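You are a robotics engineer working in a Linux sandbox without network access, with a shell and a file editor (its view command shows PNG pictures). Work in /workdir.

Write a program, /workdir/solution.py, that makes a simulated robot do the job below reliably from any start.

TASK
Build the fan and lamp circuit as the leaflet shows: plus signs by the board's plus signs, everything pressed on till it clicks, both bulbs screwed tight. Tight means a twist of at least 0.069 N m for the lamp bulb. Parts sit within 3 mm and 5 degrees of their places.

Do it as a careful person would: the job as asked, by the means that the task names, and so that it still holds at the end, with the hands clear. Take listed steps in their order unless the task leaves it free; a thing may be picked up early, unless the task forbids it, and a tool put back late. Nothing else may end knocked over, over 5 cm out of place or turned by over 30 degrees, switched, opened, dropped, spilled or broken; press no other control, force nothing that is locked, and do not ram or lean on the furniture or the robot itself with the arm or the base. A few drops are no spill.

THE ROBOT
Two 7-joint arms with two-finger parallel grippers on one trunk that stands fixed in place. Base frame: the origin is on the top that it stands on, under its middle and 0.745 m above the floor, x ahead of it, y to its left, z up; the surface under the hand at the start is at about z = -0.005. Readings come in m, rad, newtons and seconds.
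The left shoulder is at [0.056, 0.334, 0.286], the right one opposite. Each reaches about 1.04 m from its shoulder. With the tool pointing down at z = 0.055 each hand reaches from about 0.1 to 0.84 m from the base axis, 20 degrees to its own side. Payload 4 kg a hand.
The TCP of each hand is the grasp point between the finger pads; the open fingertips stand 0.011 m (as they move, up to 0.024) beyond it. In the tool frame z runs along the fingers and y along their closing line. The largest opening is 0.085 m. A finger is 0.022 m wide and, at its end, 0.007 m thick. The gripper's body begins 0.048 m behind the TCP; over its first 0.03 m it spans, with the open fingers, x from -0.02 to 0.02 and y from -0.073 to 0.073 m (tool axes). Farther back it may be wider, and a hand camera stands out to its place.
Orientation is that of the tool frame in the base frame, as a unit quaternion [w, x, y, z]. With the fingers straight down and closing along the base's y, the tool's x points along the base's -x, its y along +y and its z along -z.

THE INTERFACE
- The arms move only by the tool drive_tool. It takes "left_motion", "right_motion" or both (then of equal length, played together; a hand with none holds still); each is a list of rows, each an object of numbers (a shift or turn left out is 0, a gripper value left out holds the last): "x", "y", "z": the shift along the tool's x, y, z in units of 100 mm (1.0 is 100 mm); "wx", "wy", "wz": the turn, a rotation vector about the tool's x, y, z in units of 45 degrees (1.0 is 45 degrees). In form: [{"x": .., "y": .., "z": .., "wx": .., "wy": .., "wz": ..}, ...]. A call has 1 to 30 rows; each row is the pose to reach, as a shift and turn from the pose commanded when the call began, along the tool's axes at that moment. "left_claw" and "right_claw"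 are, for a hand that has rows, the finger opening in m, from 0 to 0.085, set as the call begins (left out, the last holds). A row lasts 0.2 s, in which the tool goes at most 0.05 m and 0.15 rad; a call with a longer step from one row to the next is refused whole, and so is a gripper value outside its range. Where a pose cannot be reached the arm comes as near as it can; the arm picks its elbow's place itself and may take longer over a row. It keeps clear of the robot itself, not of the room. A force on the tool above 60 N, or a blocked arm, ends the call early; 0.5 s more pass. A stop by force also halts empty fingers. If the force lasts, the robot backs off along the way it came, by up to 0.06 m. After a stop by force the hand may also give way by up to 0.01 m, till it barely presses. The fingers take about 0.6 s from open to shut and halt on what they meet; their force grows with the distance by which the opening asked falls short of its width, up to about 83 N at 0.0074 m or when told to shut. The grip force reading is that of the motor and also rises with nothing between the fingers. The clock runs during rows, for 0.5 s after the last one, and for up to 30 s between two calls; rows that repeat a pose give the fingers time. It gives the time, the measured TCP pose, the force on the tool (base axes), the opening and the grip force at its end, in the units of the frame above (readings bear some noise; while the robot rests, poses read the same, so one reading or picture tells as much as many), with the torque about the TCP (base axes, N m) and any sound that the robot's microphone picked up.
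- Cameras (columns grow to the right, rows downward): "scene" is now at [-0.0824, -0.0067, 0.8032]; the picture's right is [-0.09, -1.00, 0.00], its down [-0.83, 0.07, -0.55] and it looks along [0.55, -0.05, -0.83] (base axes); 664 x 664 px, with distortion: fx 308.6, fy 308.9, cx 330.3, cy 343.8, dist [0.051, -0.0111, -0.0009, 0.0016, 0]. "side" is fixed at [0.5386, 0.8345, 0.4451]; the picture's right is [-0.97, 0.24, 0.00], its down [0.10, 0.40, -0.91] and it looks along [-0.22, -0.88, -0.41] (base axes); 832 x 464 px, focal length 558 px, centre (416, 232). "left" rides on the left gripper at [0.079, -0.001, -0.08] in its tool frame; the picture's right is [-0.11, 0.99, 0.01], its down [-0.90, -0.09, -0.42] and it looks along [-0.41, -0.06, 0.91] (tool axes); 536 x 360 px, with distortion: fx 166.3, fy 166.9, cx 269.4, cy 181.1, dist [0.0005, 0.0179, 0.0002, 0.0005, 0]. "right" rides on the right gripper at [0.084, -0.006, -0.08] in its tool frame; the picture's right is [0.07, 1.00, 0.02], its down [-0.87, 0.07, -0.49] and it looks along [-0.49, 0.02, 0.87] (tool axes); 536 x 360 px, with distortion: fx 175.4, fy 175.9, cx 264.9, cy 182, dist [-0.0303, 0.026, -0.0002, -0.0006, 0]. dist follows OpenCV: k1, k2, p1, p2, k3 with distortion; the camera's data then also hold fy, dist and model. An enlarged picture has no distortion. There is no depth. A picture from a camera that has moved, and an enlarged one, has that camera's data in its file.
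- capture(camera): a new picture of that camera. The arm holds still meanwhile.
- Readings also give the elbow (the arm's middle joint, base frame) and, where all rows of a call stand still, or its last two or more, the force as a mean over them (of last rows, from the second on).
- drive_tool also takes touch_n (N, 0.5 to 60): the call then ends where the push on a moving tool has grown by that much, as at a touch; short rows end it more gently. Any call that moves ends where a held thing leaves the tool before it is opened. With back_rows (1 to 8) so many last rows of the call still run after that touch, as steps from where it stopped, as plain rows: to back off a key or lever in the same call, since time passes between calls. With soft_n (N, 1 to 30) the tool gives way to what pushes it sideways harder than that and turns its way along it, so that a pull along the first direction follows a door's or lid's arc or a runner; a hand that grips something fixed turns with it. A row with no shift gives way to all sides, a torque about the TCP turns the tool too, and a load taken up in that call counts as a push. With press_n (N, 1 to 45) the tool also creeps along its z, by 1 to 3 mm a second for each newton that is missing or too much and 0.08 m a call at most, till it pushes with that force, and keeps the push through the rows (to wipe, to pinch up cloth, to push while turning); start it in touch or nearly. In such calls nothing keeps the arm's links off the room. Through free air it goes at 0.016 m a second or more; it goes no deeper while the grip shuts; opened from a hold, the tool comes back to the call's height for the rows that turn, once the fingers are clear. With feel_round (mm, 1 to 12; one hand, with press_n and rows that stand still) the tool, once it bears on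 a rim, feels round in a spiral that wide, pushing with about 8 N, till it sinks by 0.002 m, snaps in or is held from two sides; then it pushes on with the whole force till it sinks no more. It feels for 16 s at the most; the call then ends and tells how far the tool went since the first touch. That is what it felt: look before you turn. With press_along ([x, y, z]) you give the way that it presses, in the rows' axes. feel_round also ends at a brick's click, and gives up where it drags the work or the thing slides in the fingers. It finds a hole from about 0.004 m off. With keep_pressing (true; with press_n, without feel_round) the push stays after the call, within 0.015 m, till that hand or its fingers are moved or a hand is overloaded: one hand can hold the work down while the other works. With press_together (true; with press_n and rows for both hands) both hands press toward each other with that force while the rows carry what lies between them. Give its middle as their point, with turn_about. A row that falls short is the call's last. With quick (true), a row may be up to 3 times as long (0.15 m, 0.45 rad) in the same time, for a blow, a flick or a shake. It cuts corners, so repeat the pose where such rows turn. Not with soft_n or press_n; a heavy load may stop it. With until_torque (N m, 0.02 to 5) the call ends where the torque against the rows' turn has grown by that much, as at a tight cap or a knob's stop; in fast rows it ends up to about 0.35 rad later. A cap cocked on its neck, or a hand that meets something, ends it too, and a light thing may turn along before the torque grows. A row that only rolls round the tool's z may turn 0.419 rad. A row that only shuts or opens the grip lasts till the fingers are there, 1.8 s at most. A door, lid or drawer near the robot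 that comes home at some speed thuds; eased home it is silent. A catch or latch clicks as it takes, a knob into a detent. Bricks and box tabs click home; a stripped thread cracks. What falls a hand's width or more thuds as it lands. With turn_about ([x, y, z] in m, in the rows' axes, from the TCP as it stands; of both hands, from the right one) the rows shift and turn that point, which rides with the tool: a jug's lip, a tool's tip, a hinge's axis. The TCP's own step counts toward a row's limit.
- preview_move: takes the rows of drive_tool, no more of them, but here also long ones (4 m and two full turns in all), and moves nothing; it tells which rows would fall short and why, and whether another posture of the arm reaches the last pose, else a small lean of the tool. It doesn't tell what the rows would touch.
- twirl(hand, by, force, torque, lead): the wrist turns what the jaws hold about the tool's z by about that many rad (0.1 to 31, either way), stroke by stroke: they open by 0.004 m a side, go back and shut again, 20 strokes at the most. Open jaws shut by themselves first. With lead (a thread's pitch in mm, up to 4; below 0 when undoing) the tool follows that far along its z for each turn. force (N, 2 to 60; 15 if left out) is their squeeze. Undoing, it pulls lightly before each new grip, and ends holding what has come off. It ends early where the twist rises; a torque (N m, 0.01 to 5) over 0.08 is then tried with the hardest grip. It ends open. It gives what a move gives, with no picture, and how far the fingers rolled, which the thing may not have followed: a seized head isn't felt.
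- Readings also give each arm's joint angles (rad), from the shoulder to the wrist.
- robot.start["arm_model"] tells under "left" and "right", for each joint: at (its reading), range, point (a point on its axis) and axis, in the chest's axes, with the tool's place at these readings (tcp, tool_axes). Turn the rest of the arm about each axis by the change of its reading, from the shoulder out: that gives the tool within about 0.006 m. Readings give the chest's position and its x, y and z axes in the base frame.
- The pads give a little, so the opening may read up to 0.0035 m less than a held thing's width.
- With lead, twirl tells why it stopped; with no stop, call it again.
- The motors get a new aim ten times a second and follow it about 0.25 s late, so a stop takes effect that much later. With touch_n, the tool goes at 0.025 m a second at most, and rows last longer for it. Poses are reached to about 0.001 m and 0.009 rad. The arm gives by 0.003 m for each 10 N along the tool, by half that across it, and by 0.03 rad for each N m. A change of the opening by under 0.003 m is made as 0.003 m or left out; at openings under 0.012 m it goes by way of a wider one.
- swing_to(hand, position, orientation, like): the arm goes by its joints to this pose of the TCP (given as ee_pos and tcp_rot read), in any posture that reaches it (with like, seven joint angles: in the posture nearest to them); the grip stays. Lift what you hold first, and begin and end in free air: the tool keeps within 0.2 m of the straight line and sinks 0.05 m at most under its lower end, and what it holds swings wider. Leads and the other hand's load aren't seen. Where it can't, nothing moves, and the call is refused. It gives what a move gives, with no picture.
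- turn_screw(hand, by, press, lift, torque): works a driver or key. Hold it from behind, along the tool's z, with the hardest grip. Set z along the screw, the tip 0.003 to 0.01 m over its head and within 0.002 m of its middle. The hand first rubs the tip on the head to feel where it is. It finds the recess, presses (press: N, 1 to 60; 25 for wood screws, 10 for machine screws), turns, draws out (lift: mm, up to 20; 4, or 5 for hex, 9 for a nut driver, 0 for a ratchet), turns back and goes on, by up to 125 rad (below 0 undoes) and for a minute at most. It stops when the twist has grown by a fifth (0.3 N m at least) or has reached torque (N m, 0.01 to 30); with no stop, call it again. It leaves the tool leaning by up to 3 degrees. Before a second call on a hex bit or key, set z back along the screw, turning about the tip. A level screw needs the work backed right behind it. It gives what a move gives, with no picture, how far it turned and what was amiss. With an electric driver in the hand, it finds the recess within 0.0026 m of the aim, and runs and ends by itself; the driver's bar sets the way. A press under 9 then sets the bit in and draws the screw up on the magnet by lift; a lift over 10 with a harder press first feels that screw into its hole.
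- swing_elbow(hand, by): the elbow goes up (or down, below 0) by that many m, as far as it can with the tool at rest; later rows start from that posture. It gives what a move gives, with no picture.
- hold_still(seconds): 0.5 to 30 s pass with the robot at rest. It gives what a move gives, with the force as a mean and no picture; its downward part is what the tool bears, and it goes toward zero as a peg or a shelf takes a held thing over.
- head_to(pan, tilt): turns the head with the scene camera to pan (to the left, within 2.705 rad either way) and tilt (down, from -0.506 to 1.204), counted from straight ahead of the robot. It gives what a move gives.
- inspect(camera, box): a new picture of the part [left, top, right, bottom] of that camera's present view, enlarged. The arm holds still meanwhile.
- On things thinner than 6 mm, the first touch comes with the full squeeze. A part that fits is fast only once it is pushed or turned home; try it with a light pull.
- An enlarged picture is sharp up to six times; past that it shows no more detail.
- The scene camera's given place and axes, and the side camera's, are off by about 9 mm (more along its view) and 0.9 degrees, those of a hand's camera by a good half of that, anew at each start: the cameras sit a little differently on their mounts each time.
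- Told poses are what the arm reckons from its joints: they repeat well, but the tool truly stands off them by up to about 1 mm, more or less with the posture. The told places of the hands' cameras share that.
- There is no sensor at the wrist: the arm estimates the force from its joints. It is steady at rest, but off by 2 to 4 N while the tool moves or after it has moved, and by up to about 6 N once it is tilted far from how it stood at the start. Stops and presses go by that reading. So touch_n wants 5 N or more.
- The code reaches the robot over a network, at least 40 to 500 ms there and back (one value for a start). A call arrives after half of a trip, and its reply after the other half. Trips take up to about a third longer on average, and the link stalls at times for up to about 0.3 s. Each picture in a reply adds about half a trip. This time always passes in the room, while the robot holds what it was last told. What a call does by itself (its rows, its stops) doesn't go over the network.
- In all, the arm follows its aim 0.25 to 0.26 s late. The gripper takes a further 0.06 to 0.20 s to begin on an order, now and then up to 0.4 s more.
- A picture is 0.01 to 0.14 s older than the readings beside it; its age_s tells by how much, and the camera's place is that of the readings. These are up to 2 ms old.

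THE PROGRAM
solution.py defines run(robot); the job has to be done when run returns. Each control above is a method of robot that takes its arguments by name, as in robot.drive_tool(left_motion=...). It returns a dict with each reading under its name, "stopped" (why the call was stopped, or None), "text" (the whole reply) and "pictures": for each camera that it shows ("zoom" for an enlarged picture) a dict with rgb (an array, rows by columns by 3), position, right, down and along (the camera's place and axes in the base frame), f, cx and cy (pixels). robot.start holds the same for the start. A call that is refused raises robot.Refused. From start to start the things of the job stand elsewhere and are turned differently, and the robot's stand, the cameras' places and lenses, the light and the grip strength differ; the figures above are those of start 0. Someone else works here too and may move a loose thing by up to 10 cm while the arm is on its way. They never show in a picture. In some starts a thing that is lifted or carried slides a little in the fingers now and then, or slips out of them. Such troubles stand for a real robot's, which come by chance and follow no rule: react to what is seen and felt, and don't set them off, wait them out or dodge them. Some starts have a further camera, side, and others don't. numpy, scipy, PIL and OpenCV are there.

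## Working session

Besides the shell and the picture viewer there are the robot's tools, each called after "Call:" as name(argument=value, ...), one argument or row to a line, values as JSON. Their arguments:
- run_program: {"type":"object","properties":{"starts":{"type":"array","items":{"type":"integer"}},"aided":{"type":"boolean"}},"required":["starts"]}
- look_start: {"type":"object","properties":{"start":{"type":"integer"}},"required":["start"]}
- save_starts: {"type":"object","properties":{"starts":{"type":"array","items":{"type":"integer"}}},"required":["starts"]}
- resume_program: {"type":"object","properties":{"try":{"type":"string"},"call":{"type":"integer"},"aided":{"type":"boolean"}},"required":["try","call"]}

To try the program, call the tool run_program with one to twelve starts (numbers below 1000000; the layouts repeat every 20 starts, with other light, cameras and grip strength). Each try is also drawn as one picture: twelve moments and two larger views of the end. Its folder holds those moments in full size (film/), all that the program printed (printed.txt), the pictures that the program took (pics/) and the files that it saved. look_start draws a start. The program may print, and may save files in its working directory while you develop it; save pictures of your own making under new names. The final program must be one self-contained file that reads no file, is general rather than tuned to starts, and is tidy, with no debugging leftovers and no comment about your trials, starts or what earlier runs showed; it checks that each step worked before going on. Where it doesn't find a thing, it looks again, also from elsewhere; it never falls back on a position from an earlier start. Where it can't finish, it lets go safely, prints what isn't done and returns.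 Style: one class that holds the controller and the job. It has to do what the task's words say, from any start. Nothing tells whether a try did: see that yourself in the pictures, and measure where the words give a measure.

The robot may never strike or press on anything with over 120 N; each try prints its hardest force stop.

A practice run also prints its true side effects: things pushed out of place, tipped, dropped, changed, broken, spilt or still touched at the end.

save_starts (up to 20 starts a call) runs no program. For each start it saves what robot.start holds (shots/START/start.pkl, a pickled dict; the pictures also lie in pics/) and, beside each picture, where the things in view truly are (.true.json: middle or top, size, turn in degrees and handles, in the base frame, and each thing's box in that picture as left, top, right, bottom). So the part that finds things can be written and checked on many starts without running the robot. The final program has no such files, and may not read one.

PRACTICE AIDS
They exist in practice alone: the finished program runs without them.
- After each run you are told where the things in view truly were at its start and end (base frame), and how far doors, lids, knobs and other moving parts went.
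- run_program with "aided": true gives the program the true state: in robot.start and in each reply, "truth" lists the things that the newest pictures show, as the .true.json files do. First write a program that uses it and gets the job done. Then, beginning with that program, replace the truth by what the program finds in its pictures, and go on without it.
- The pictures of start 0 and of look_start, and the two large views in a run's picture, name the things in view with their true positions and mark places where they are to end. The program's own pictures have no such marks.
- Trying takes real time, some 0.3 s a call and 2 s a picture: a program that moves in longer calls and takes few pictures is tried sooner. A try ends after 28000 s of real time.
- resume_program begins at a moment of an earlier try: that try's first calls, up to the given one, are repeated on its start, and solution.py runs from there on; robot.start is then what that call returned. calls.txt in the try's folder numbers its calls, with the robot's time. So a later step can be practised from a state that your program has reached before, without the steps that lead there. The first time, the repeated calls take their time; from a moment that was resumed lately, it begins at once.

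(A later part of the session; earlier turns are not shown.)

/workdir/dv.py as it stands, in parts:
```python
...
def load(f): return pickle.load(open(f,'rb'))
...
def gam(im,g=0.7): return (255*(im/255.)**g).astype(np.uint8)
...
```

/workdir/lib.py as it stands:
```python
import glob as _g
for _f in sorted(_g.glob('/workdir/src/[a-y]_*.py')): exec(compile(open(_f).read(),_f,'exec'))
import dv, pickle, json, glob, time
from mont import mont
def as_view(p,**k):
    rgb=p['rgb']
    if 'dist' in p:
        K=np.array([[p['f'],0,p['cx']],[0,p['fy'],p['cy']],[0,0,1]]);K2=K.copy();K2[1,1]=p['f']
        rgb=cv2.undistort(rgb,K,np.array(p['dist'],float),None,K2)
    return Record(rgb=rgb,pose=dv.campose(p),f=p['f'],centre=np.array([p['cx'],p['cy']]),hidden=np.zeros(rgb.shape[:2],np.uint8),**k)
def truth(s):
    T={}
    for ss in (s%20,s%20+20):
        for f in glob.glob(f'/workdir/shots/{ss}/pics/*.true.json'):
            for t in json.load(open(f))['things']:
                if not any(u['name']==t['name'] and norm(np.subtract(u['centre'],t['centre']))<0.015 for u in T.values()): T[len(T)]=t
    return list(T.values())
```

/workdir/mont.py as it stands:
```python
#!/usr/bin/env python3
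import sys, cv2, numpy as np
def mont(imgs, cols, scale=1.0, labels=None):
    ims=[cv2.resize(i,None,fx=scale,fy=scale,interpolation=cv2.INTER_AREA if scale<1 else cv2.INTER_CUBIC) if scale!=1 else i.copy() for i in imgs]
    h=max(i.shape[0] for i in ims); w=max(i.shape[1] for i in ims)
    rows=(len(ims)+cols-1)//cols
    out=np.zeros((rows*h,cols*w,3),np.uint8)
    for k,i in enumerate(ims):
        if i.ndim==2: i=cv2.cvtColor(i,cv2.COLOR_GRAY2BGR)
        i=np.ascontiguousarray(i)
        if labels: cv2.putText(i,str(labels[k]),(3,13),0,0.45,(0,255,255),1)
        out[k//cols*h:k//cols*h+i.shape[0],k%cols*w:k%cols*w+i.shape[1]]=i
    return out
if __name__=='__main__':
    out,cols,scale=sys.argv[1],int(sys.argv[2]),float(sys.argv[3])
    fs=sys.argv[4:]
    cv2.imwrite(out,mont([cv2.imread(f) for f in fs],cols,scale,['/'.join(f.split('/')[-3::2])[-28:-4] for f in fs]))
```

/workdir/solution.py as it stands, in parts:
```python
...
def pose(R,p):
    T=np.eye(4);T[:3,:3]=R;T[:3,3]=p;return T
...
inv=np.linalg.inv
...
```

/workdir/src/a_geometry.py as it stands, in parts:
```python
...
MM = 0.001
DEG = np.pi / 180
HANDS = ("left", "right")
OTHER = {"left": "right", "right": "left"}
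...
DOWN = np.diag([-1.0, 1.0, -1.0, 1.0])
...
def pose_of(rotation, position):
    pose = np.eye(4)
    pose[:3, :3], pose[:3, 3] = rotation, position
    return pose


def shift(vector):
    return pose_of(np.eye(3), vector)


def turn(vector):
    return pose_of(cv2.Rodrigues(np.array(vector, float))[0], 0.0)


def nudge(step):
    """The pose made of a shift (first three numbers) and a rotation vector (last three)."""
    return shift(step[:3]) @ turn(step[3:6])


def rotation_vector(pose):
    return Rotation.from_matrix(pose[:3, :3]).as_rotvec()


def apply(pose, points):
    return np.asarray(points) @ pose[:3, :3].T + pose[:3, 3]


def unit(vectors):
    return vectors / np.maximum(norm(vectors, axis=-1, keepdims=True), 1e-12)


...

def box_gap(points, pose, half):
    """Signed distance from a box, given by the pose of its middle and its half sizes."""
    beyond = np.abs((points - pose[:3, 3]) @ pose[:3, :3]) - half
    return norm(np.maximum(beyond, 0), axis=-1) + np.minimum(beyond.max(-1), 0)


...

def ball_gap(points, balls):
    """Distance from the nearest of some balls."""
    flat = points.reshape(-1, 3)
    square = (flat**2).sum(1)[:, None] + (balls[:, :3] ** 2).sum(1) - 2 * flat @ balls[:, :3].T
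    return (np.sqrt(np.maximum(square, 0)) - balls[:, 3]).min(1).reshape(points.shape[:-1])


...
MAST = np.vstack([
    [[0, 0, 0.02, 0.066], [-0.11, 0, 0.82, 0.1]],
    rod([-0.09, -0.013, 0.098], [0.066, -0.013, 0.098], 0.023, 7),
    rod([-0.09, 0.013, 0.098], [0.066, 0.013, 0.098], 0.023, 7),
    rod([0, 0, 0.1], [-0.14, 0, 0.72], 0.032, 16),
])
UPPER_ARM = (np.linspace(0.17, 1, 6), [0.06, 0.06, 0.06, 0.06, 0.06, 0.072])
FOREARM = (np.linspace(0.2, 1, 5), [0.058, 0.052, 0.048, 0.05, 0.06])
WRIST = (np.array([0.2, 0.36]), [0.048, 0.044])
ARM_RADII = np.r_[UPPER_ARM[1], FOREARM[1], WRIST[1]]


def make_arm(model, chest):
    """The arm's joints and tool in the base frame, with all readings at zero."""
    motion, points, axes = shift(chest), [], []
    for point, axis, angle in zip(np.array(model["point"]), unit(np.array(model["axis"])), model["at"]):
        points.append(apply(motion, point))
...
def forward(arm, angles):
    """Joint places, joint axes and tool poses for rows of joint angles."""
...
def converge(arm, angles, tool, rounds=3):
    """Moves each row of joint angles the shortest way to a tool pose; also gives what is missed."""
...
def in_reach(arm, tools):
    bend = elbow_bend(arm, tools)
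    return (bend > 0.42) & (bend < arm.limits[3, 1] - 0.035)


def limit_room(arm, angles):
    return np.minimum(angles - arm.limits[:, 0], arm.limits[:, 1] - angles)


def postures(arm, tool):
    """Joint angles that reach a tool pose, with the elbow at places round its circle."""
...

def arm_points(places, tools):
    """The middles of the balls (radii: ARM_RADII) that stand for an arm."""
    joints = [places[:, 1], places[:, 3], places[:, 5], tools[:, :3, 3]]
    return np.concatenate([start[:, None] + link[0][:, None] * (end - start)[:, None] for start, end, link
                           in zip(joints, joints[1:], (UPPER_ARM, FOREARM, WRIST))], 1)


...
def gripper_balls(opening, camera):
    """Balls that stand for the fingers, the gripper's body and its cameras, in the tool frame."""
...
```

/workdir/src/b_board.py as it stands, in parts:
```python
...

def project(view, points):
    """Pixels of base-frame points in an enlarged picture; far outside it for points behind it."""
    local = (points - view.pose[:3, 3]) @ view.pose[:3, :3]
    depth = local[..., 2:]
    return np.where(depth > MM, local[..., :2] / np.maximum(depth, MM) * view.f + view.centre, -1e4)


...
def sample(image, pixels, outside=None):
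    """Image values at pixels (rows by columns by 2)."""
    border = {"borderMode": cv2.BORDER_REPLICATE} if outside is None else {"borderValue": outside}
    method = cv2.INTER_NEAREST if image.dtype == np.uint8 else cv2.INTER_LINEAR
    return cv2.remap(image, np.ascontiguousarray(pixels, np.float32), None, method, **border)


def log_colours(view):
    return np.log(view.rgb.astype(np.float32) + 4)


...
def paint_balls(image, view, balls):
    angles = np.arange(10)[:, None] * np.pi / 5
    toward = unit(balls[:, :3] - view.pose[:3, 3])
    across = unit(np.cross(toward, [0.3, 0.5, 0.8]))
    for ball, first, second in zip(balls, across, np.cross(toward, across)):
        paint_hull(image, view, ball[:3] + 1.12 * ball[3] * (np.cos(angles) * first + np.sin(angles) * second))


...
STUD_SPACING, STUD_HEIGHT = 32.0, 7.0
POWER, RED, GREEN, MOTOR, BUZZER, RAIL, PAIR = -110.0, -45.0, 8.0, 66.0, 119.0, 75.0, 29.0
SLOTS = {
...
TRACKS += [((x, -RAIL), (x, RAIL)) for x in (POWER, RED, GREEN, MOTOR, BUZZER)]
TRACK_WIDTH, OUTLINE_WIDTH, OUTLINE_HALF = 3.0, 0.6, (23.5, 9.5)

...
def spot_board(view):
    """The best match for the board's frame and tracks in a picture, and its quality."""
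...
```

```bash
cd /workdir; cat > src/m_control.py <<'EOF'


# ---------------------------------------------------------------- the controller and the job


class CircuitBuilder:
    """Moves the arms, looks, and builds the circuit. A step that fails raises RuntimeError."""

    def __init__(self, robot):
        self.robot, self.state = robot, robot.start
        self.arms = {hand: make_arm(robot.start["arm_model"][hand], robot.start["chest position"])
                     for hand in HANDS}
        self.lenses = {hand: robot.capture(camera=hand)["pictures"][hand] for hand in HANDS}
        self.told_mounts = {hand: inv(self.tool(hand)) @ camera_pose(self.lenses[hand]) for hand in HANDS}
        self.mounts = dict(self.told_mounts)
        self.room = Record(table=0.0, walls=[], leaflet=None, clutter=None, unknown_below=0.2)
        self.board = None
        self.parts = []
        self.held = {hand: None for hand in HANDS}
        self.random = np.random.default_rng(0)

    # ------------------------------------------------------------ readings

    def call(self, control, **arguments):
        """Runs a control that moves the robot, and keeps its readings."""
        try:
            self.state = getattr(self.robot, control)(**arguments)
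        except self.robot.Refused as refusal:
            raise RuntimeError(f"{control} was refused: {refusal}") from None
        return self.state

    def tool(self, hand):
        rotation = Rotation.from_quat(np.roll(self.state[f"{hand}_tcp_rot"], -1))
        return pose_of(rotation.as_matrix(), self.state[f"{hand}_ee_pos"])

    def angles(self, hand):
        return np.array(self.state[f"{hand}_joint angles"])

    def opening(self, hand):
        return self.state[f"{hand}_grip_width"]

    def force(self, hand):
        return np.array(self.state[f"{hand}_wrist_force"])

    # ------------------------------------------------------------ clearances

    def hand_balls(self, hand, opening=None):
        """The gripper in its tool frame; as it is now, with its load, unless an opening is given."""
        balls = gripper_balls(self.opening(hand) if opening is None else opening, self.mounts[hand][:3, 3])
        if opening is None and self.held[hand]:
            balls = np.vstack([balls, self.held[hand].balls])
        return balls

    def arm_balls(self, hand, angles):
        """Arm and gripper in the base frame, for one or several postures."""
        places, _, tools = forward(self.arms[hand], angles)
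        balls = self.hand_balls(hand)
        points = np.concatenate([arm_points(places, tools), carried(tools, balls)], 1)
        return np.c_[points.reshape(-1, 3), np.tile(np.r_[ARM_RADII, balls[:, 3]], len(tools))]

    def trunk_balls(self):
        return np.vstack([MAST] + [arm.column for arm in self.arms.values()])

    def hand_gap(self, hand, tools, opening=None):
        """The gripper's clearance from the room and the trunk at tool poses."""
        balls = self.hand_balls(hand, opening)
        points = carried(tools, balls)
        return (np.minimum(room_gap(self.room, points), ball_gap(points, self.trunk_balls())) - balls[:, 3]).min(1)

    def arm_gap(self, hand, angles):
        """The arm's clearance from the room, the trunk and its own hand in postures."""
        places, _, tools = forward(self.arms[hand], angles)
        points = arm_points(places, tools)
        gaps = np.minimum(room_gap(self.room, points), points[..., 2] - self.room.table - 0.03)
        gaps = np.minimum(gaps, ball_gap(points, np.vstack([MAST, self.arms[OTHER[hand]].column])))
        gaps[:, -4:] = np.minimum(gaps[:, -4:], ball_gap(points[:, -4:], self.arms[hand].column))
        return (gaps - ARM_RADII).min(1)

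    def travel_gap(self, hand, angles, other=None):
        """Clearance of arm and hand from everything, the things on the table and other balls too."""
        balls = self.hand_balls(hand)
        tools = forward(self.arms[hand], angles)[2]
        height = (carried(tools, balls)[..., 2] - balls[:, 3]).min(1) - self.room.table - LOW_THINGS
        gaps = np.min([self.arm_gap(hand, angles), self.hand_gap(hand, tools), height], 0)
        if other is not None:
            own = self.arm_balls(hand, angles)
            gaps = np.minimum(gaps, (ball_gap(own[:, :3], other) - own[:, 3]).reshape(len(tools), -1).min(1) - 0.015)
        return gaps

    def best_posture(self, hand, tools, near):
        """The cost and the joint angles of the best way to pass through tool poses; else None."""
        arm = self.arms[hand]
        chain = [postures(arm, tools[0])]
        if not len(chain[0]) or not in_reach(arm, np.array(tools)).all():
            return None
        cost = 0.25 * (np.abs(chain[0] - near) * JOINT_WEIGHTS).sum(1)
        for tool in tools[1:]:
            angles, missed = converge(arm, chain[-1], tool, 4)
            cost += np.where(missed < MM, np.abs(angles - chain[-1]).max(1) ** 2, np.inf)
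            chain.append(angles)
        for angles in chain:
            gap, play = self.arm_gap(hand, angles), limit_room(arm, angles).min(1)
            cost += np.where((gap > 0.015) & (play > 0.03), 0, np.inf)
            cost += 4 * shortfall(gap, 0.08) + 2 * shortfall(play, 0.3) + shortfall(np.abs(angles[:, 5]), 0.25)
        best = cost.argmin()
        return (cost[best], [angles[best] for angles in chain]) if np.isfinite(cost[best]) else None

    # ------------------------------------------------------------ moving

    def find_path(self, hand, goal, other):
        """Postures that lead to a goal on clear, straight lines in joint space; else None."""
        arm, start = self.arms[hand], self.angles(hand)
        end_gaps = self.travel_gap(hand, [start, goal], other)

        def clear(angles):
            margin = np.min([gap - 3 * MM + 0.03 * np.abs(angles - end).max(1)
                             for gap, end in zip(end_gaps, (start, goal))], 0)
            return self.travel_gap(hand, angles, other) >= np.minimum(margin, 0.025)

        if clear(joint_line(start, goal)).all():
            return [start, goal]
        raised = [converge(arm, end, shift(rise * Z) @ forward(arm, end)[2][0], 4)[0]
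                  for end in (start, goal) for rise in (0.06, 0.15)]
        spread = np.linspace(0.15, 0.9, 150)[:, None] * self.random.normal(size=(150, 7))
        nodes = np.vstack([*raised, start + self.random.random((150, 1)) * (goal - start) + spread])
        nodes = np.clip(nodes, arm.limits[:, 0] + 0.1, arm.limits[:, 1] - 0.1)
        tools = forward(arm, nodes)[2]
        nodes = np.vstack([start, goal, nodes[clear(nodes) & in_reach(arm, tools) & (tools[:, 2, 2] < 0)][:45]])
        queue, parents = [(0.0, 0.0, 0, 0)], {}
        while queue and 1 not in parents:
            _, length, node, parent = heapq.heappop(queue)
            if node in parents or not clear(joint_line(nodes[parent], nodes[node])).all():
                continue
            parents[node] = parent
            lengths = length + 0.3 + norm((nodes - nodes[node]) * JOINT_WEIGHTS, axis=1)
            for step, rest in enumerate(norm((nodes - goal) * JOINT_WEIGHTS, axis=1)):
                heapq.heappush(queue, (lengths[step] + 1.5 * rest, lengths[step], step, node))
        if 1 not in parents:
            return None
        path = [1]
        while path[0]:
            path.insert(0, parents[path[0]])
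        return list(nodes[path])

    def swing(self, hand, goal):
        """Follows a straight line in joint space, in pieces that keep the tool near a straight line."""
        line = joint_line(self.angles(hand), goal)
        tools = forward(self.arms[hand], line)[2]
        done = 0
        while done < len(line) - 1:
            done = max(end for end in range(done + 1, len(line)) if nearly_straight(tools[done:end + 1, :3, 3]))
            quaternion = np.roll(Rotation.from_matrix(tools[done, :3, :3]).as_quat(), 1)
            reply = self.call("swing_to", hand=hand, position=tools[done, :3, 3].tolist(),
                              orientation=quaternion.tolist(), like=line[done].tolist())
            if reply["stopped"]:
                raise RuntimeError(reply["stopped"])

    def travel(self, hand, goal, later=()):
        """Takes an arm to a posture; the other arm first makes way for this and for later postures."""
        idle = OTHER[hand]
        path = self.find_path(hand, goal, None)
        if path is None:
            raise RuntimeError("there is no clear path")
        swept = self.arm_balls(hand, np.vstack([joint_line(*ends, 0.25) for ends in zip(path, path[1:])] + [*later]))
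        other = self.arm_balls(idle, self.angles(idle))
        if (ball_gap(other[:, :3], swept) - other[:, 3]).min() < 0.07:
            self.make_way(idle, swept)
            path = self.find_path(hand, goal, self.arm_balls(idle, self.angles(idle)))
            if path is None:
                raise RuntimeError("the other arm is in the way")
        for angles in path[1:]:
            self.swing(hand, angles)

    def make_way(self, hand, swept):
        """Parks an arm well away from some balls."""
        arm, options = self.arms[hand], []
        outward = np.sign(arm.shoulder[1])
        for bearing, (distance, height) in product(np.arange(-45, 91, 15) * DEG * outward, PARKING):
            tool = shift(arm.shoulder * [1, 1, 0]) @ turn(bearing * Z) @ shift([distance, 0, height]) @ DOWN
            for roll in (0, -outward * np.pi / 2):
                rolled = turn_about(tool, roll * Z)
                found = self.best_posture(hand, [rolled], self.angles(hand))
                if found and self.hand_gap(hand, rolled[None])[0] > 0.03:
                    balls = self.arm_balls(hand, found[1][0])
                    apart = (ball_gap(balls[:, :3], swept) - balls[:, 3]).min()
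                    options.append((found[0] + 20 * shortfall(apart, 0.2), found[1][0]))
        other = self.arm_balls(OTHER[hand], self.angles(OTHER[hand]))
        for _, goal in sorted(options, key=first)[:5]:
            path = self.find_path(hand, goal, other)
            if path:
                for angles in path[1:]:
                    self.swing(hand, angles)
                return

    def drive(self, hand, step, stride=0.03, rest=0, opening=None, **options):
        """Moves the tool straight by a pose given in its own frame, then rests for some rows."""
        way, twist = step[:3, 3], rotation_vector(step)
        count = int(np.clip(np.ceil(max(norm(way) / stride, norm(twist) / 0.12)), 1, 30 - rest))
        shares = np.minimum(np.arange(1, count + rest + 1) / count, 1)
        rows = shares[:, None] * np.r_[way / 0.1, twist / (45 * DEG)]
        options[f"{hand}_motion"] = [dict(zip(("x", "y", "z", "wx", "wy", "wz"), row)) for row in rows.tolist()]
        if opening is not None:
            options[f"{hand}_claw"] = float(np.clip(opening, 0, WIDEST))
        return self.call("drive_tool", **options)

    def reach(self, hand, target, **options):
        """Moves the tool straight to a pose through free air."""
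        reply = self.drive(hand, inv(self.tool(hand)) @ target, **options)
        if reply["stopped"]:
            raise RuntimeError(reply["stopped"])

    def slide(self, hand, way, **options):
        """Shifts the tool along base axes."""
        return self.drive(hand, shift(way @ self.tool(hand)[:3, :3]), **options)

    def set_fingers(self, hand, opening):
        return self.drive(hand, np.eye(4), opening=opening)

    # ------------------------------------------------------------ looking

    def picture(self, hand, box):
        """An undistorted picture of part of a hand camera's view, with the robot masked out."""
        shot = self.robot.inspect(camera=hand, box=[int(round(edge)) for edge in box])["pictures"]["zoom"]
        tool = camera_pose(shot) @ inv(self.told_mounts[hand])
        view = Record(hand=hand, tool=tool, pose=tool @ self.mounts[hand], rgb=np.asarray(shot["rgb"]), f=shot["f"],
                      centre=np.array([shot["cx"], shot["cy"]]), hidden=np.zeros(shot["rgb"].shape[:2], np.uint8))
        arms = [self.arm_balls(side, self.angles(side)) for side in HANDS]
        balls = np.vstack([self.trunk_balls(), *arms])
        paint_balls(view.hidden, view, balls[norm(balls[:, :3] - view.pose[:3, 3], axis=1) > 1.3 * balls[:, 3]])
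        return view

    def look(self, hand, points):
        """The closest picture that shows some base-frame points."""
        lens = self.lenses[hand]
        size = np.array(lens["rgb"].shape[1::-1])
        local = apply(inv(self.tool(hand) @ self.mounts[hand]), points)
        flat = np.clip(local[:, :2] / np.maximum(local[:, 2:], MM), -2, 2)
        square = (flat**2).sum(1, keepdims=True)
        near, far = lens.get("dist", (0, 0))[:2]
        pixels = flat * (1 + near * square + far * square**2) * lens["f"] + [lens["cx"], lens["cy"]]
        pixels = np.clip(pixels, 0, size)
        half = size / 2 * np.clip((np.ptp(pixels, axis=0) / size).max(), 1 / 6, 1)
        middle = np.clip((pixels.min(0) + pixels.max(0)) / 2, half, size - half)
        return self.picture(hand, [*(middle - half), *(middle + half)])

    def look_wide(self, hand):
        return self.picture(hand, [0, 0, *self.lenses[hand]["rgb"].shape[1::-1]])

    def aim(self, hands, eyes, target):
        """Points a camera at a target from one of some places, earlier ones first; gives its hand."""
        options = []
        for hand, (rank, eye) in product(hands, enumerate(eyes)):
            way = unit(target - eye)
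            facing = shift(eye) @ turn(unit(np.cross(way, Z)) * np.arccos(-way[2])) @ DOWN
            tools = np.array([facing @ turn(roll * Z) @ turn(-ABOVE_FINGERS * X) @ inv(self.mounts[hand])
                              for roll in np.arange(0, 360, 30) * DEG])
            for tool in tools[self.hand_gap(hand, tools) > 0.03]:
                found = self.best_posture(hand, [tool], self.angles(hand))
                if found and self.travel_gap(hand, found[1])[0] > 0.015:
                    options.append((found[0] + 0.3 * rank + 2 * tool[2, 2], hand, found[1][0]))
        for _, hand, angles in sorted(options, key=first)[:3]:
            if self.find_path(hand, angles, None):
                self.travel(hand, angles)
                return hand
        return None

    def go_home(self, hand, roll=0.0):
        """Raises a hand over its side of the table, with the elbow above the shoulder."""
        arm = self.arms[hand]
        tool = shift([0.31, 0.6 * arm.shoulder[1], 0.37]) @ turn(-np.sign(arm.shoulder[1]) * roll * Z) @ DOWN
        angles = postures(arm, tool)
        off = norm((forward(arm, angles)[0][:, 3] - arm.shoulder)[:, :2], axis=1)
        self.travel(hand, angles[(30 * off + (np.abs(angles - self.angles(hand)) * JOINT_WEIGHTS).sum(1)).argmin()])
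EOF
python3 - <<'EOF'
s=open('src/a_geometry.py').read()
s=s.replace('''def nudge(step):''','''def turn_about(pose, vector):
    """A pose turned on the spot, about base axes."""
    return pose_of(turn(vector)[:3, :3] @ pose[:3, :3], pose[:3, 3])


def nudge(step):''')
s=s.replace('''def box_gap(''','''def first(items):
    return items[0]


def shortfall(value, wanted):
    """A penalty that is 0 from the wanted value on and 1 at zero."""
    return np.maximum(1 - value / wanted, 0) ** 2


def box_gap(''')
s=s.replace('''def ball_gap(''','''def carried(tools, balls):
    """The middles of tool-frame balls at each of several tool poses."""
    return balls[:, :3] @ tools[:, :3, :3].transpose(0, 2, 1) + tools[:, None, :3, 3]


def ball_gap(''')
s=s.replace('''ARM_RADII = np.r_[UPPER_ARM[1], FOREARM[1], WRIST[1]]
''','''ARM_RADII = np.r_[UPPER_ARM[1], FOREARM[1], WRIST[1]]
JOINT_WEIGHTS = np.array([1, 1, 1, 1, 0.6, 0.8, 0.25])
WIDEST = 0.085
ABOVE_FINGERS = 14 * DEG  # a hand camera's free view is centred this far above its axis
LOW_THINGS = 0.06  # the board with its parts is no higher than this
PARKING = ((0.3, 0.37), (0.2, 0.42))  # distances from the shoulder, and heights
''')
s=s.replace('''def arm_points(''','''def joint_line(start, goal, step=0.05):
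    return np.linspace(start, goal, int((np.abs(goal - start) * np.sqrt(JOINT_WEIGHTS)).max() / step) + 2)


def nearly_straight(track):
    """Whether a track keeps near the line between its ends, as one swing must."""
    off = norm(track - np.linspace(track[0], track[-1], len(track)), axis=1).max()
    return off < 0.15 and track[:, 2].min() > track[[0, -1], 2].min() - 0.035


def arm_points(''')
open('src/a_geometry.py','w').write(s)
s=open('src/b_board.py').read()
s=s.replace('''def project(view''','''def camera_pose(shot):
    axes = np.c_[shot["right"], shot["down"], shot["along"]]
    return pose_of(Rotation.from_matrix(axes).as_matrix(), shot["position"])


def project(view''')
s=s.replace("-110.0, -45.0, 8.0, 66.0, 119.0, 75.0, 29.0","-110.0, -45.0, 8.3, 65.7, 119.0, 75.0, 28.7").replace("(-16.0,","(-16.3,").replace("(92.0,","(91.3,").replace("(38.0,","(37.9,").replace("(-77.0,","(-76.9,").replace("(23.5, 9.5)","(23.4, 9.55)")
open('src/b_board.py','w').write(s)
EOF
cat > src/c_room.py <<'EOF'


def room_gap(room, points):
    gap = points[..., 2] - room.unknown_below
    for normal, offset in room.walls:
        gap = np.minimum(gap, offset - points @ normal)
    return gap
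EOF
cat > src/z_dev.py <<'EOF'


# ==== development hooks
import pickle as _pickle, time as _time, traceback as _tb
_T0 = _time.time()
def log(*a):
    with open('log.txt', 'a') as f:
        with np.printoptions(precision=4, suppress=True, linewidth=250):
            print(*a, file=f)
class _Spy:
    def __init__(s, robot):
        s._r = robot; s.start = robot.start; s.Refused = robot.Refused; s.n = 0; s.real = 0
    def __getattr__(s, name):
        def f(**k):
            s.n += 1
            h = k.get('hand') or ('left' if 'left_motion' in k else 'right')
            t = _time.time()
            try:
                r = getattr(s._r, name)(**k)
            except s.Refused as e:
                log(f'#{s.n} {name} {h} REFUSED {e}'); raise
            s.real += _time.time() - t
            if 'truth' in r: s.truth = r['truth']
            if 'clock' in r:
                skip = ('left_', 'right_', 'chest', 'head', 'clock', 'left joints', 'right joints', 'stops so', 'stopped')
                extra = ' / '.join(l for l in r['text'].split('\n') if not l.startswith(skip))
                arg = {a.replace(h + '_', ''): (round(v, 4) if isinstance(v, float) else v) for a, v in k.items() if a not in ('hand', 'like', 'position', 'orientation', 'press_along') and 'motion' not in a}
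                if name == 'drive_tool':
                    m = k[h + '_motion']; arg['d'] = [round(m[-1].get(c, 0) * 100, 1) for c in 'xyz']; arg['n'] = len(m)
                if 'like' in k:
                    arg['dq'] = round(float(np.abs(np.array(k['like']) - r[h + '_joint angles']).max()), 3)
                a = ' '.join(f'{x}={y}' for x, y in arg.items())
                log(f"  #{s.n} t={r['clock']} {name[:5]} {h[0].upper()} {a} p={r[h+'_ee_pos']} F={r[h+'_wrist_force']} w={r[h+'_grip_width']} g={r[h+'_gripper_force']} e={np.round(r[h+'_elbow'],2).tolist()}".replace(', ', ',') + (f" STOP {r['stopped']}" if r['stopped'] else '') + (' | ' + extra if extra else ''))
            return r
        return f
_picture = CircuitBuilder.picture
def _saving_picture(self, hand, box):
    v = _picture(self, hand, box)
    v.n = self.robot.n
    d = dict(vars(v), rgb=cv2.imencode('.png', v.rgb, [cv2.IMWRITE_PNG_COMPRESSION, 1])[1], hidden=cv2.imencode('.png', v.hidden)[1], truth=self.robot.__dict__.get('truth'), opening=self.opening(hand))
    _pickle.dump(d, open(f'v{v.n:04d}.pkl', 'wb'))
    log(f'  #{v.n} picture {hand} f={v.f}')
    return v
CircuitBuilder.picture = _saving_picture
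EOF
cat >> lib.py <<'EOF'
def load_view(f):
    d=pickle.load(open(f,'rb'));d['rgb']=cv2.imdecode(d['rgb'],-1);d['hidden']=cv2.imdecode(d['hidden'],-1);return Record(**d)
def views_of(d): return [load_view(f) for f in sorted(glob.glob(d+'/v[0-9]*.pkl'))]
def bgr(v,g=0.7): return dv.gam(v.rgb[...,::-1],g).copy()
def last_run(s): return sorted(glob.glob(f'/workdir/runs/*_start{s}'))[-1]
EOF
cat > x2.py <<'EOF'
def run(robot):
    c=CircuitBuilder(_Spy(robot))
    views=[c.look_wide(h) for h in HANDS]
    for roll in (0,90*DEG,180*DEG):
        for h in HANDS: c.go_home(h,roll)
        views+=[c.look_wide(h) for h in HANDS]
    q,b=max([spot_board(v) for v in views[2:6]],key=first)
    log('board',q,b.pose[:3,3],b.scale)
    # exploration only: rough room from the board
    right=b.pose[:3,0];c.room.walls=[(right,right@b.pose[:3,3]+0.52)];c.room.unknown_below=0.25
    L=apply(b.pose,[0,0.23,0.12])
    h=c.aim(HANDS,[apply(b.pose,[x,y,0.36]) for y in(0,0.08) for x in (0,-0.1,0.1,-0.2)],L)
    if h:
        c.look(h,apply(b.pose,[[x,y,z] for x in(-.25,.25) for y,z in((.12,0),(.3,.28))]))
        for a,e in((-.25,.02),(-.02,.25)): c.look(h,apply(b.pose,[[x,y,z] for x in(a,e) for y,z in((.13,0),(.3,.25))]))
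    log('real',_time.time()-_T0,c.robot.real)
EOF
cat src/*.py x2.py > solution.py
```

```text
(no output)
```

Call:
run_program(
  starts=[41,15,17,43],
)

```text
start 41: the program ran to its end; ended at 78 s after 20 calls; force stops 0; side effects: none; picture: runs/006_start41/film.png
truly, at the start (base frame, m): bridge block middle [0.452, 0.039, 0.003], turned 178.0 degrees; bridge block middle [0.245, 0.166, 0.003], turned -168.0 degrees; bridge block middle [0.083, -0.246, 0.003], turned 24.0 degrees; fuse block middle [0.423, -0.396, 0.006], turned -92.0 degrees; diode block middle [0.364, 0.077, 0.006], turned 120.0 degrees; resistor block middle [0.185, -0.028, 0.006], turned 16.0 degrees; resistor block middle [0.36, 0.296, 0.006], turned 126.0 degrees; capacitor block middle [0.308, -0.399, 0.006], turned 147.0 degrees; buzzer block middle [0.099, -0.48, 0.008], turned -126.0 degrees; lamp block middle [0.172, -0.432, 0.008], turned 123.0 degrees; lamp block middle [0.337, -0.513, 0.008], turned 65.0 degrees; motor block middle [0.165, -0.356, 0.006], turned 22.0 degrees; lamp bulb middle [0.518, -0.428, 0.005], turned 143.0 degrees; lamp bulb middle [0.508, 0.15, 0.005], turned 95.0 degrees; fan middle [0.128, 0.117, 0.008], turned -88.0 degrees; power pack middle [0.406, 0.182, 0.01], turned -80.0 degrees
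truly, at the end (base frame, m): bridge block middle [0.452, 0.039, 0.003], turned 178.0 degrees; bridge block middle [0.245, 0.166, 0.003], turned -168.0 degrees; bridge block middle [0.083, -0.246, 0.003], turned 24.0 degrees; fuse block middle [0.423, -0.396, 0.006], turned -92.0 degrees; diode block middle [0.364, 0.077, 0.006], turned 120.0 degrees; resistor block middle [0.185, -0.028, 0.006], turned 16.0 degrees; resistor block middle [0.36, 0.296, 0.006], turned 126.0 degrees; capacitor block middle [0.308, -0.399, 0.006], turned 147.0 degrees; buzzer block middle [0.099, -0.48, 0.008], turned -126.0 degrees; lamp block middle [0.172, -0.432, 0.008], turned 123.0 degrees; lamp block middle [0.337, -0.513, 0.008], turned 65.0 degrees; motor block middle [0.165, -0.356, 0.006], turned 22.0 degrees; lamp bulb middle [0.518, -0.428, 0.005], turned 143.0 degrees; lamp bulb middle [0.508, 0.15, 0.005], turned 95.0 degrees; fan middle [0.128, 0.117, 0.008], turned -88.0 degrees; power pack middle [0.406, 0.182, 0.01], turned -80.0 degrees

start 15: the program ran to its end; ended at 73 s after 20 calls; force stops 0; side effects: none; picture: runs/006_start15/film.png
truly, at the start (base frame, m): bridge block middle [0.294, -0.141, -0.001], turned 168.0 degrees; bridge block middle [0.537, 0.424, -0.001], turned -94.0 degrees; bridge block middle [0.415, 0.318, -0.001], turned 149.0 degrees; fuse block middle [0.404, -0.301, 0.002], turned -88.0 degrees; diode block middle [0.277, 0.462, 0.002], turned -66.0 degrees; resistor block middle [0.171, 0.231, 0.002], turned 149.0 degrees; resistor block middle [0.21, -0.297, 0.002], turned 98.0 degrees; capacitor block middle [0.289, -0.238, 0.002], turned 60.0 degrees; buzzer block middle [0.324, 0.342, 0.004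], turned 96.0 degrees; lamp block middle [0.133, -0.095, 0.003], turned 25.0 degrees; lamp block middle [0.259, 0.376, 0.003], turned -63.0 degrees; motor block middle [0.225, 0.316, 0.002], turned 129.0 degrees; lamp bulb middle [0.564, -0.147, 0.001], turned -34.0 degrees; lamp bulb middle [0.374, 0.413, 0.001], turned -49.0 degrees; fan middle [0.454, -0.048, 0.003], turned 87.0 degrees; power pack middle [0.538, -0.224, 0.006], turned -68.0 degrees
truly, at the end (base frame, m): bridge block middle [0.294, -0.141, -0.001], turned 168.0 degrees; bridge block middle [0.537, 0.424, -0.001], turned -94.0 degrees; bridge block middle [0.415, 0.318, -0.001], turned 149.0 degrees; fuse block middle [0.404, -0.301, 0.002], turned -88.0 degrees; diode block middle [0.277, 0.462, 0.002], turned -66.0 degrees; resistor block middle [0.171, 0.231, 0.002], turned 149.0 degrees; resistor block middle [0.21, -0.297, 0.002], turned 98.0 degrees; capacitor block middle [0.289, -0.238, 0.002], turned 60.0 degrees; buzzer block middle [0.324, 0.342, 0.004], turned 96.0 degrees; lamp block middle [0.133, -0.095, 0.003], turned 25.0 degrees; lamp block middle [0.259, 0.376, 0.003], turned -63.0 degrees; motor block middle [0.225, 0.316, 0.002], turned 129.0 degrees; lamp bulb middle [0.564, -0.147, 0.001], turned -34.0 degrees; lamp bulb middle [0.374, 0.413, 0.001], turned -49.0 degrees; fan middle [0.454, -0.048, 0.003], turned 87.0 degrees; power pack middle [0.538, -0.224, 0.006], turned -68.0 degrees

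start 17: the program ran to its end; ended at 80 s after 20 calls; force stops 0; side effects: none; picture: runs/006_start17/film.png
truly, at the start (base frame, m): bridge block middle [0.181, -0.173, 0.004], turned 119.0 degrees; bridge block middle [0.317, 0.027, 0.004], turned -162.0 degrees; bridge block middle [0.109, -0.428, 0.004], turned -165.0 degrees; fuse block middle [0.397, -0.671, 0.006], turned 74.0 degrees; diode block middle [0.171, -0.071, 0.007], turned -116.0 degrees; resistor block middle [0.229, -0.802, 0.007], turned 132.0 degrees; resistor block middle [0.345, -0.042, 0.007], turned 12.0 degrees; capacitor block middle [0.292, -0.608, 0.007], turned -115.0 degrees; buzzer block middle [0.123, -0.695, 0.009], turned 150.0 degrees; lamp block middle [0.097, -0.041, 0.008], turned -43.0 degrees; lamp block middle [0.131, -0.259, 0.008], turned -174.0 degrees; motor block middle [0.367, -0.571, 0.007], turned 33.0 degrees; lamp bulb middle [0.501, -0.706, 0.006], turned -109.0 degrees; lamp bulb middle [0.369, -0.098, 0.006], turned 86.0 degrees; fan middle [0.539, -0.025, 0.008], turned 11.0 degrees; power pack middle [0.027, -0.644, 0.011], turned 58.0 degrees
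truly, at the end (base frame, m): bridge block middle [0.181, -0.173, 0.004], turned 119.0 degrees; bridge block middle [0.317, 0.027, 0.004], turned -162.0 degrees; bridge block middle [0.109, -0.428, 0.004], turned -165.0 degrees; fuse block middle [0.397, -0.671, 0.006], turned 74.0 degrees; diode block middle [0.171, -0.071, 0.007], turned -116.0 degrees; resistor block middle [0.229, -0.802, 0.007], turned 132.0 degrees; resistor block middle [0.345, -0.042, 0.007], turned 12.0 degrees; capacitor block middle [0.292, -0.608, 0.007], turned -115.0 degrees; buzzer block middle [0.123, -0.695, 0.009], turned 150.0 degrees; lamp block middle [0.097, -0.041, 0.008], turned -43.0 degrees; lamp block middle [0.131, -0.259, 0.008], turned -174.0 degrees; motor block middle [0.367, -0.571, 0.007], turned 33.0 degrees; lamp bulb middle [0.501, -0.706, 0.006], turned -109.0 degrees; lamp bulb middle [0.369, -0.098, 0.006], turned 86.0 degrees; fan middle [0.539, -0.025, 0.008], turned 11.0 degrees; power pack middle [0.027, -0.644, 0.011], turned 58.0 degrees

start 43: the program ran to its end; ended at 65 s after 20 calls; force stops 0; side effects: none; picture: runs/006_start43/film.png
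truly, at the start (base frame, m): bridge block middle [0.434, 0.376, 0.007], turned -74.0 degrees; bridge block middle [0.256, -0.143, 0.007], turned 66.0 degrees; bridge block middle [0.175, 0.138, 0.007], turned 103.0 degrees; fuse block middle [0.214, -0.285, 0.009], turned 48.0 degrees; diode block middle [0.16, 0.02, 0.01], turned 161.0 degrees; resistor block middle [0.492, 0.291, 0.01], turned -45.0 degrees; resistor block middle [0.552, -0.269, 0.01], turned 116.0 degrees; capacitor block middle [0.094, -0.239, 0.01], turned 107.0 degrees; buzzer block middle [0.336, -0.236, 0.012], turned 17.0 degrees; lamp block middle [0.425, 0.279, 0.011], turned 17.0 degrees; lamp block middle [0.289, 0.381, 0.011], turned -67.0 degrees; motor block middle [0.576, 0.384, 0.01], turned 108.0 degrees; lamp bulb middle [0.581, -0.317, 0.009], turned -109.0 degrees; lamp bulb middle [0.298, 0.281, 0.009], turned -144.0 degrees; fan middle [0.434, -0.243, 0.011], turned 15.0 degrees; power pack middle [0.367, -0.153, 0.014], turned 40.0 degrees
truly, at the end (base frame, m): bridge block middle [0.434, 0.376, 0.007], turned -74.0 degrees; bridge block middle [0.256, -0.143, 0.007], turned 66.0 degrees; bridge block middle [0.175, 0.138, 0.007], turned 103.0 degrees; fuse block middle [0.214, -0.285, 0.009], turned 48.0 degrees; diode block middle [0.16, 0.02, 0.01], turned 161.0 degrees; resistor block middle [0.492, 0.291, 0.01], turned -45.0 degrees; resistor block middle [0.552, -0.269, 0.01], turned 116.0 degrees; capacitor block middle [0.094, -0.239, 0.01], turned 107.0 degrees; buzzer block middle [0.336, -0.236, 0.012], turned 17.0 degrees; lamp block middle [0.425, 0.279, 0.011], turned 17.0 degrees; lamp block middle [0.289, 0.381, 0.011], turned -67.0 degrees; motor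 block middle [0.576, 0.384, 0.01], turned 108.0 degrees; lamp bulb middle [0.581, -0.317, 0.009], turned -109.0 degrees; lamp bulb middle [0.298, 0.281, 0.009], turned -144.0 degrees; fan middle [0.434, -0.243, 0.011], turned 15.0 degrees; power pack middle [0.367, -0.153, 0.014], turned 40.0 degrees
```

```bash
cd /workdir; for d in $(ls -d runs/* | tail -4); do echo $d; grep -E "board|real|STOP|REFUSED|\|" $d/log.txt | cut -c1-300; grep -o "dq=[0-9.]*" $d/log.txt | tr '\n' ' '; done
```

```text
runs/006_start15
board 0.4873037338256836 [0.328 0.108 0.005] 0.00097
real 53.917813539505005 44.08355379104614
dq=0.008 dq=0.014 dq=0.145 dq=0.019 dq=0.079 dq=0.021 dq=0.119 runs/006_start17
board 0.5246855616569519 [ 0.28  -0.375  0.005] 0.001005
real 59.71328568458557 49.20790219306946
dq=0.034 dq=0.11 dq=0.05 dq=0.121 dq=0.01 dq=0.056 dq=0.042 runs/006_start41
board 0.5098263621330261 [ 0.334 -0.138  0.005] 0.0010750000000000002
real 57.147846698760986 48.15069818496704
dq=0.059 dq=0.057 dq=0.081 dq=0.084 dq=0.018 dq=0.024 dq=0.014 runs/006_start43
board 0.5462077856063843 [0.379 0.087 0.005] 0.001005
real 52.289780378341675 41.40957260131836
dq=0.128 dq=0.019 dq=0.112 dq=0.022 dq=0.049 dq=0.007 dq=0.067 
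```

```bash
cd /workdir
cut -c1-150 runs/006_start15/log.txt; python3 - <<'EOF'
from lib import *
ims=[]
for s in (41,15,17,43):
    V=views_of(last_run(s)); ims+=[bgr(v) for v in V[-3:]]
cv2.imwrite('tmp/a.png',mont(ims,3))
EOF
```

```text
  #3 picture left f=193.2
  #4 picture right f=165.7
  #5 t=2.2 swing L dq=0.008 p=[0.3094,0.1983,0.3702] F=[-0.9,-0.4,1.7] w=0.0853 g=0.1 e=[0.04,0.35,0.7]
  #6 t=18.0 swing R dq=0.014 p=[0.3101,-0.1978,0.3696] F=[0.7,1.6,-1.9] w=0.0853 g=0.1 e=[0.01,-0.3,0.7]
  #7 picture left f=193.2
  #8 picture right f=165.7
  #9 t=32.5 swing L dq=0.145 p=[0.3102,0.1983,0.37] F=[-0.6,1.5,1.3] w=0.0853 g=0.1 e=[0.03,0.34,0.71]
  #10 t=46.8 swing R dq=0.019 p=[0.3102,-0.1982,0.3696] F=[-1.1,2.0,-0.8] w=0.0853 g=0.1 e=[0.01,-0.3,0.7]
  #11 picture left f=193.2
  #12 picture right f=165.7
  #13 t=52.3 swing L dq=0.079 p=[0.31,0.1982,0.3699] F=[-0.1,1.6,0.5] w=0.0853 g=0.0 e=[0.03,0.35,0.7]
  #14 t=57.6 swing R dq=0.021 p=[0.3103,-0.1981,0.3698] F=[-0.8,0.9,-2.0] w=0.0853 g=0.0 e=[0.01,-0.3,0.7]
  #15 picture left f=193.2
  #16 picture right f=165.7
board 0.4873037338256836 [0.328 0.108 0.005] 0.00097
  #17 t=72.6 swing L dq=0.119 p=[0.4235,0.1476,0.3301] F=[-0.4,1.1,1.4] w=0.0853 g=0.1 e=[0.05,0.34,0.71]
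  #18 picture left f=237.2
  #19 picture left f=291.4
  #20 picture left f=315.9
real 53.917813539505005 44.08355379104614
```

View /workdir/tmp/a.png

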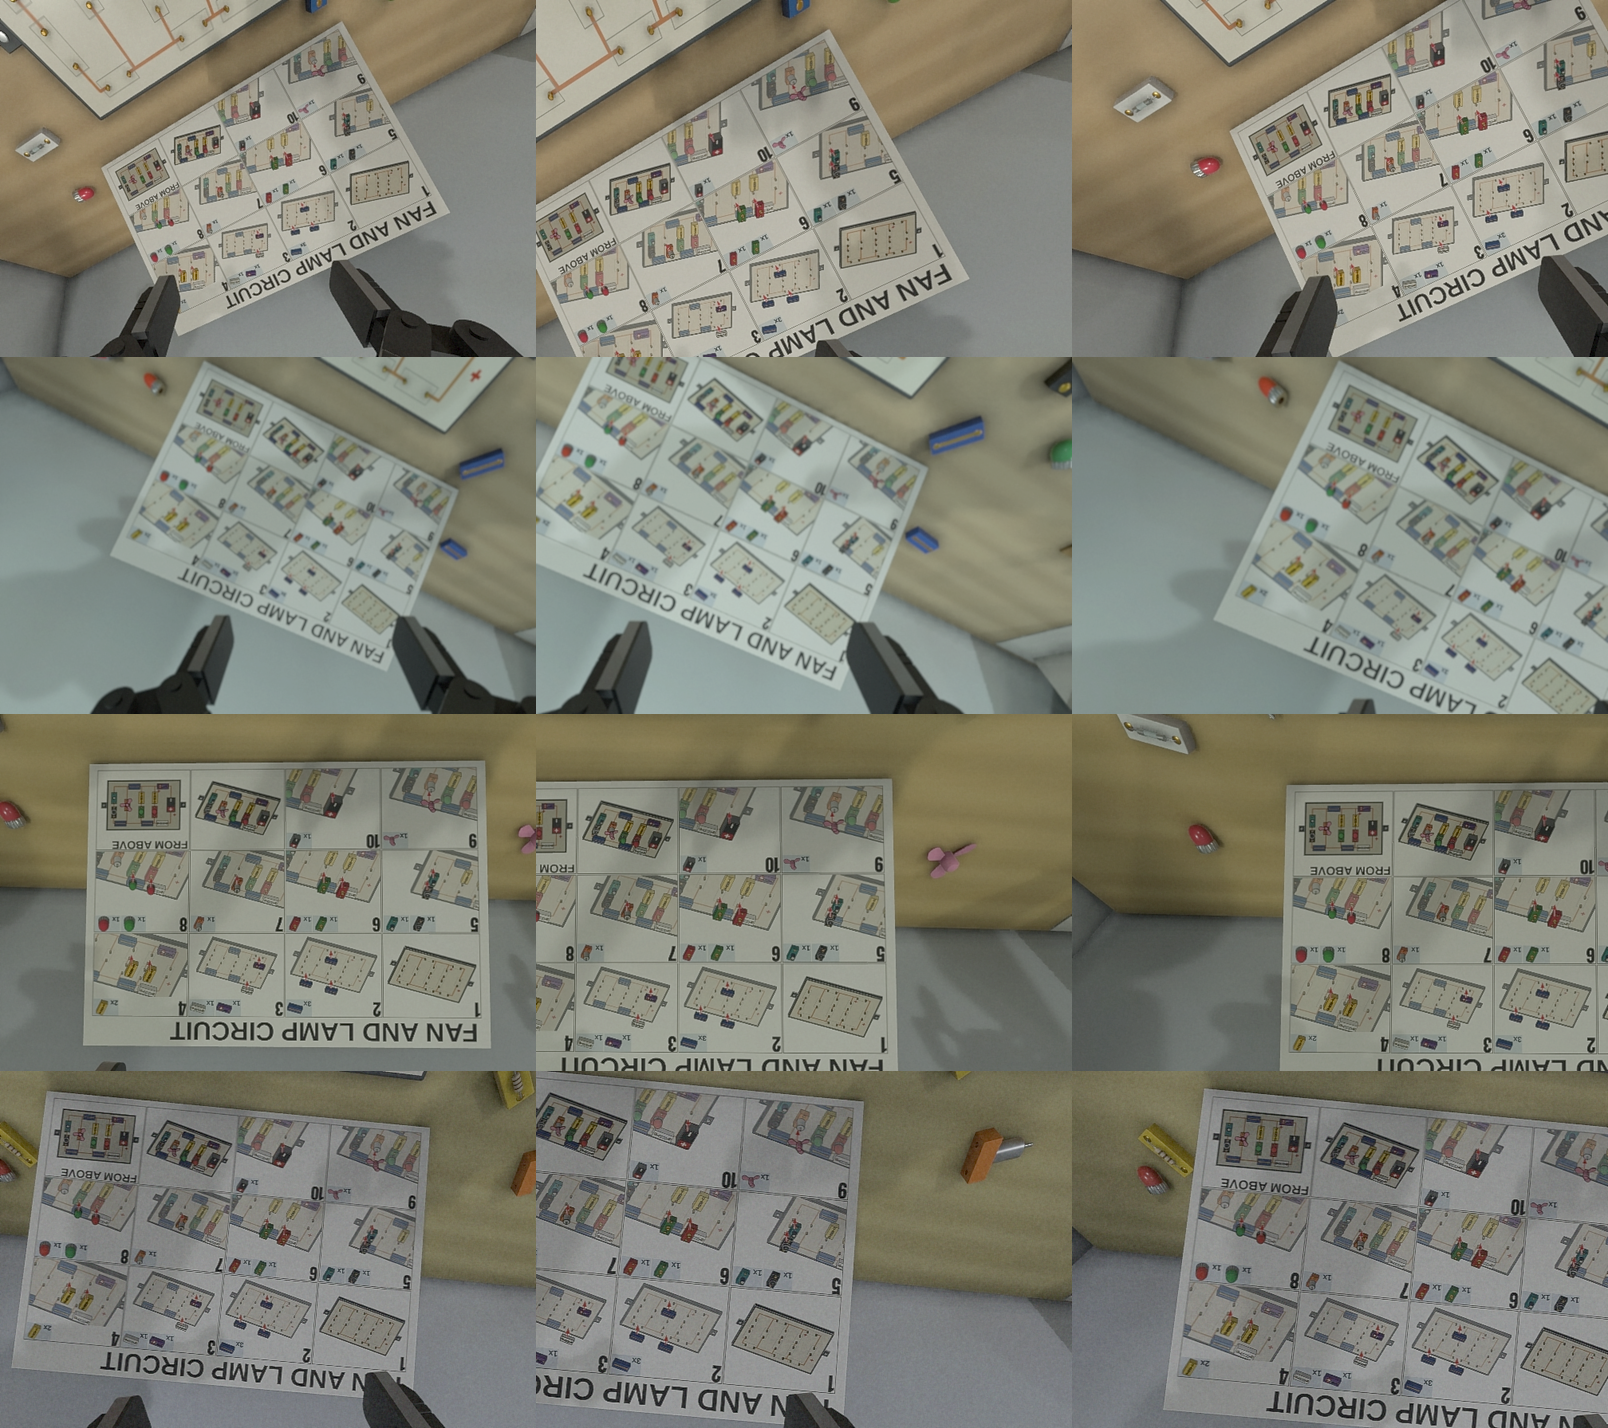

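```bash
cd /workdir; python3 - <<'EOF'
from lib import *
ims=[]
for s in (41,15,17,43):
    V=views_of(last_run(s))[:8]
    q,b=max([spot_board(v) for v in V[2:4]],key=first)
    ring=np.array([[x,y,-0.01] for x in np.arange(-.3,.3,.005) for y in np.arange(-.22,.1,.005) if abs(x)>.175 or y<-.12])
    face=np.array([[x,y,0] for x in np.arange(-.12,.12,.005) for y in np.arange(-.08,.08,.005)])
    for k,v in enumerate(V):
        L=cv2.GaussianBlur(log_colours(v),(0,0),1)
        def med(P):
            px=project(v,apply(b.pose,P))[None];ok=sample(v.hidden,px,1)[0]==0
            return np.median(sample(L,px)[0][ok],0) if ok.sum()>100 else np.full(3,np.nan)
        w,t=med(face),med(ring)
        if k in(2,3,4,5):print(s,v.hand,w.round(2),(t-w).round(2))
        if k in(3,4):
            d=t-w;d-=d.mean()
            wood=(L-w)@d/(d@d)
            im=bgr(v);im[v.hidden>0,2]+=50
            ims+=[im,cv2.applyColorMap(np.clip((wood+.5)*127,0,255).astype(np.uint8),cv2.COLORMAP_JET)]
cv2.imwrite('tmp/a.png',mont(ims,4,0.8))
EOF
```

```text
41 left [4.98 4.92 4.78] [-0.21 -0.33 -0.54]
41 right [5.07 5.03 4.88] [-0.23 -0.36 -0.57]
41 left [4.93 4.87 4.72] [-0.21 -0.33 -0.52]
41 right [5.   4.92 4.76] [-0.21 -0.3  -0.48]
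15 left [4.94 5.02 4.92] [-0.33 -0.43 -0.59]
15 right [4.88 4.93 4.81] [-0.33 -0.43 -0.57]
15 left [4.98 5.07 4.98] [-0.39 -0.49 -0.65]
15 right [4.89 4.94 4.81] [-0.34 -0.43 -0.57]
17 left [4.82 4.82 4.65] [-0.22 -0.35 -0.66]
17 right [4.84 4.86 4.72] [-0.25 -0.39 -0.73]
17 left [4.85 4.85 4.68] [-0.19 -0.32 -0.65]
17 right [4.88 4.9  4.76] [-0.41 -0.54 -0.86]
43 left [4.7  4.71 4.66] [-0.23 -0.29 -0.59]
43 right [4.6  4.55 4.47] [-0.21 -0.27 -0.57]
43 left [4.71 4.71 4.67] [-0.24 -0.3  -0.59]
43 right [4.6  4.55 4.47] [-0.21 -0.26 -0.55]
```

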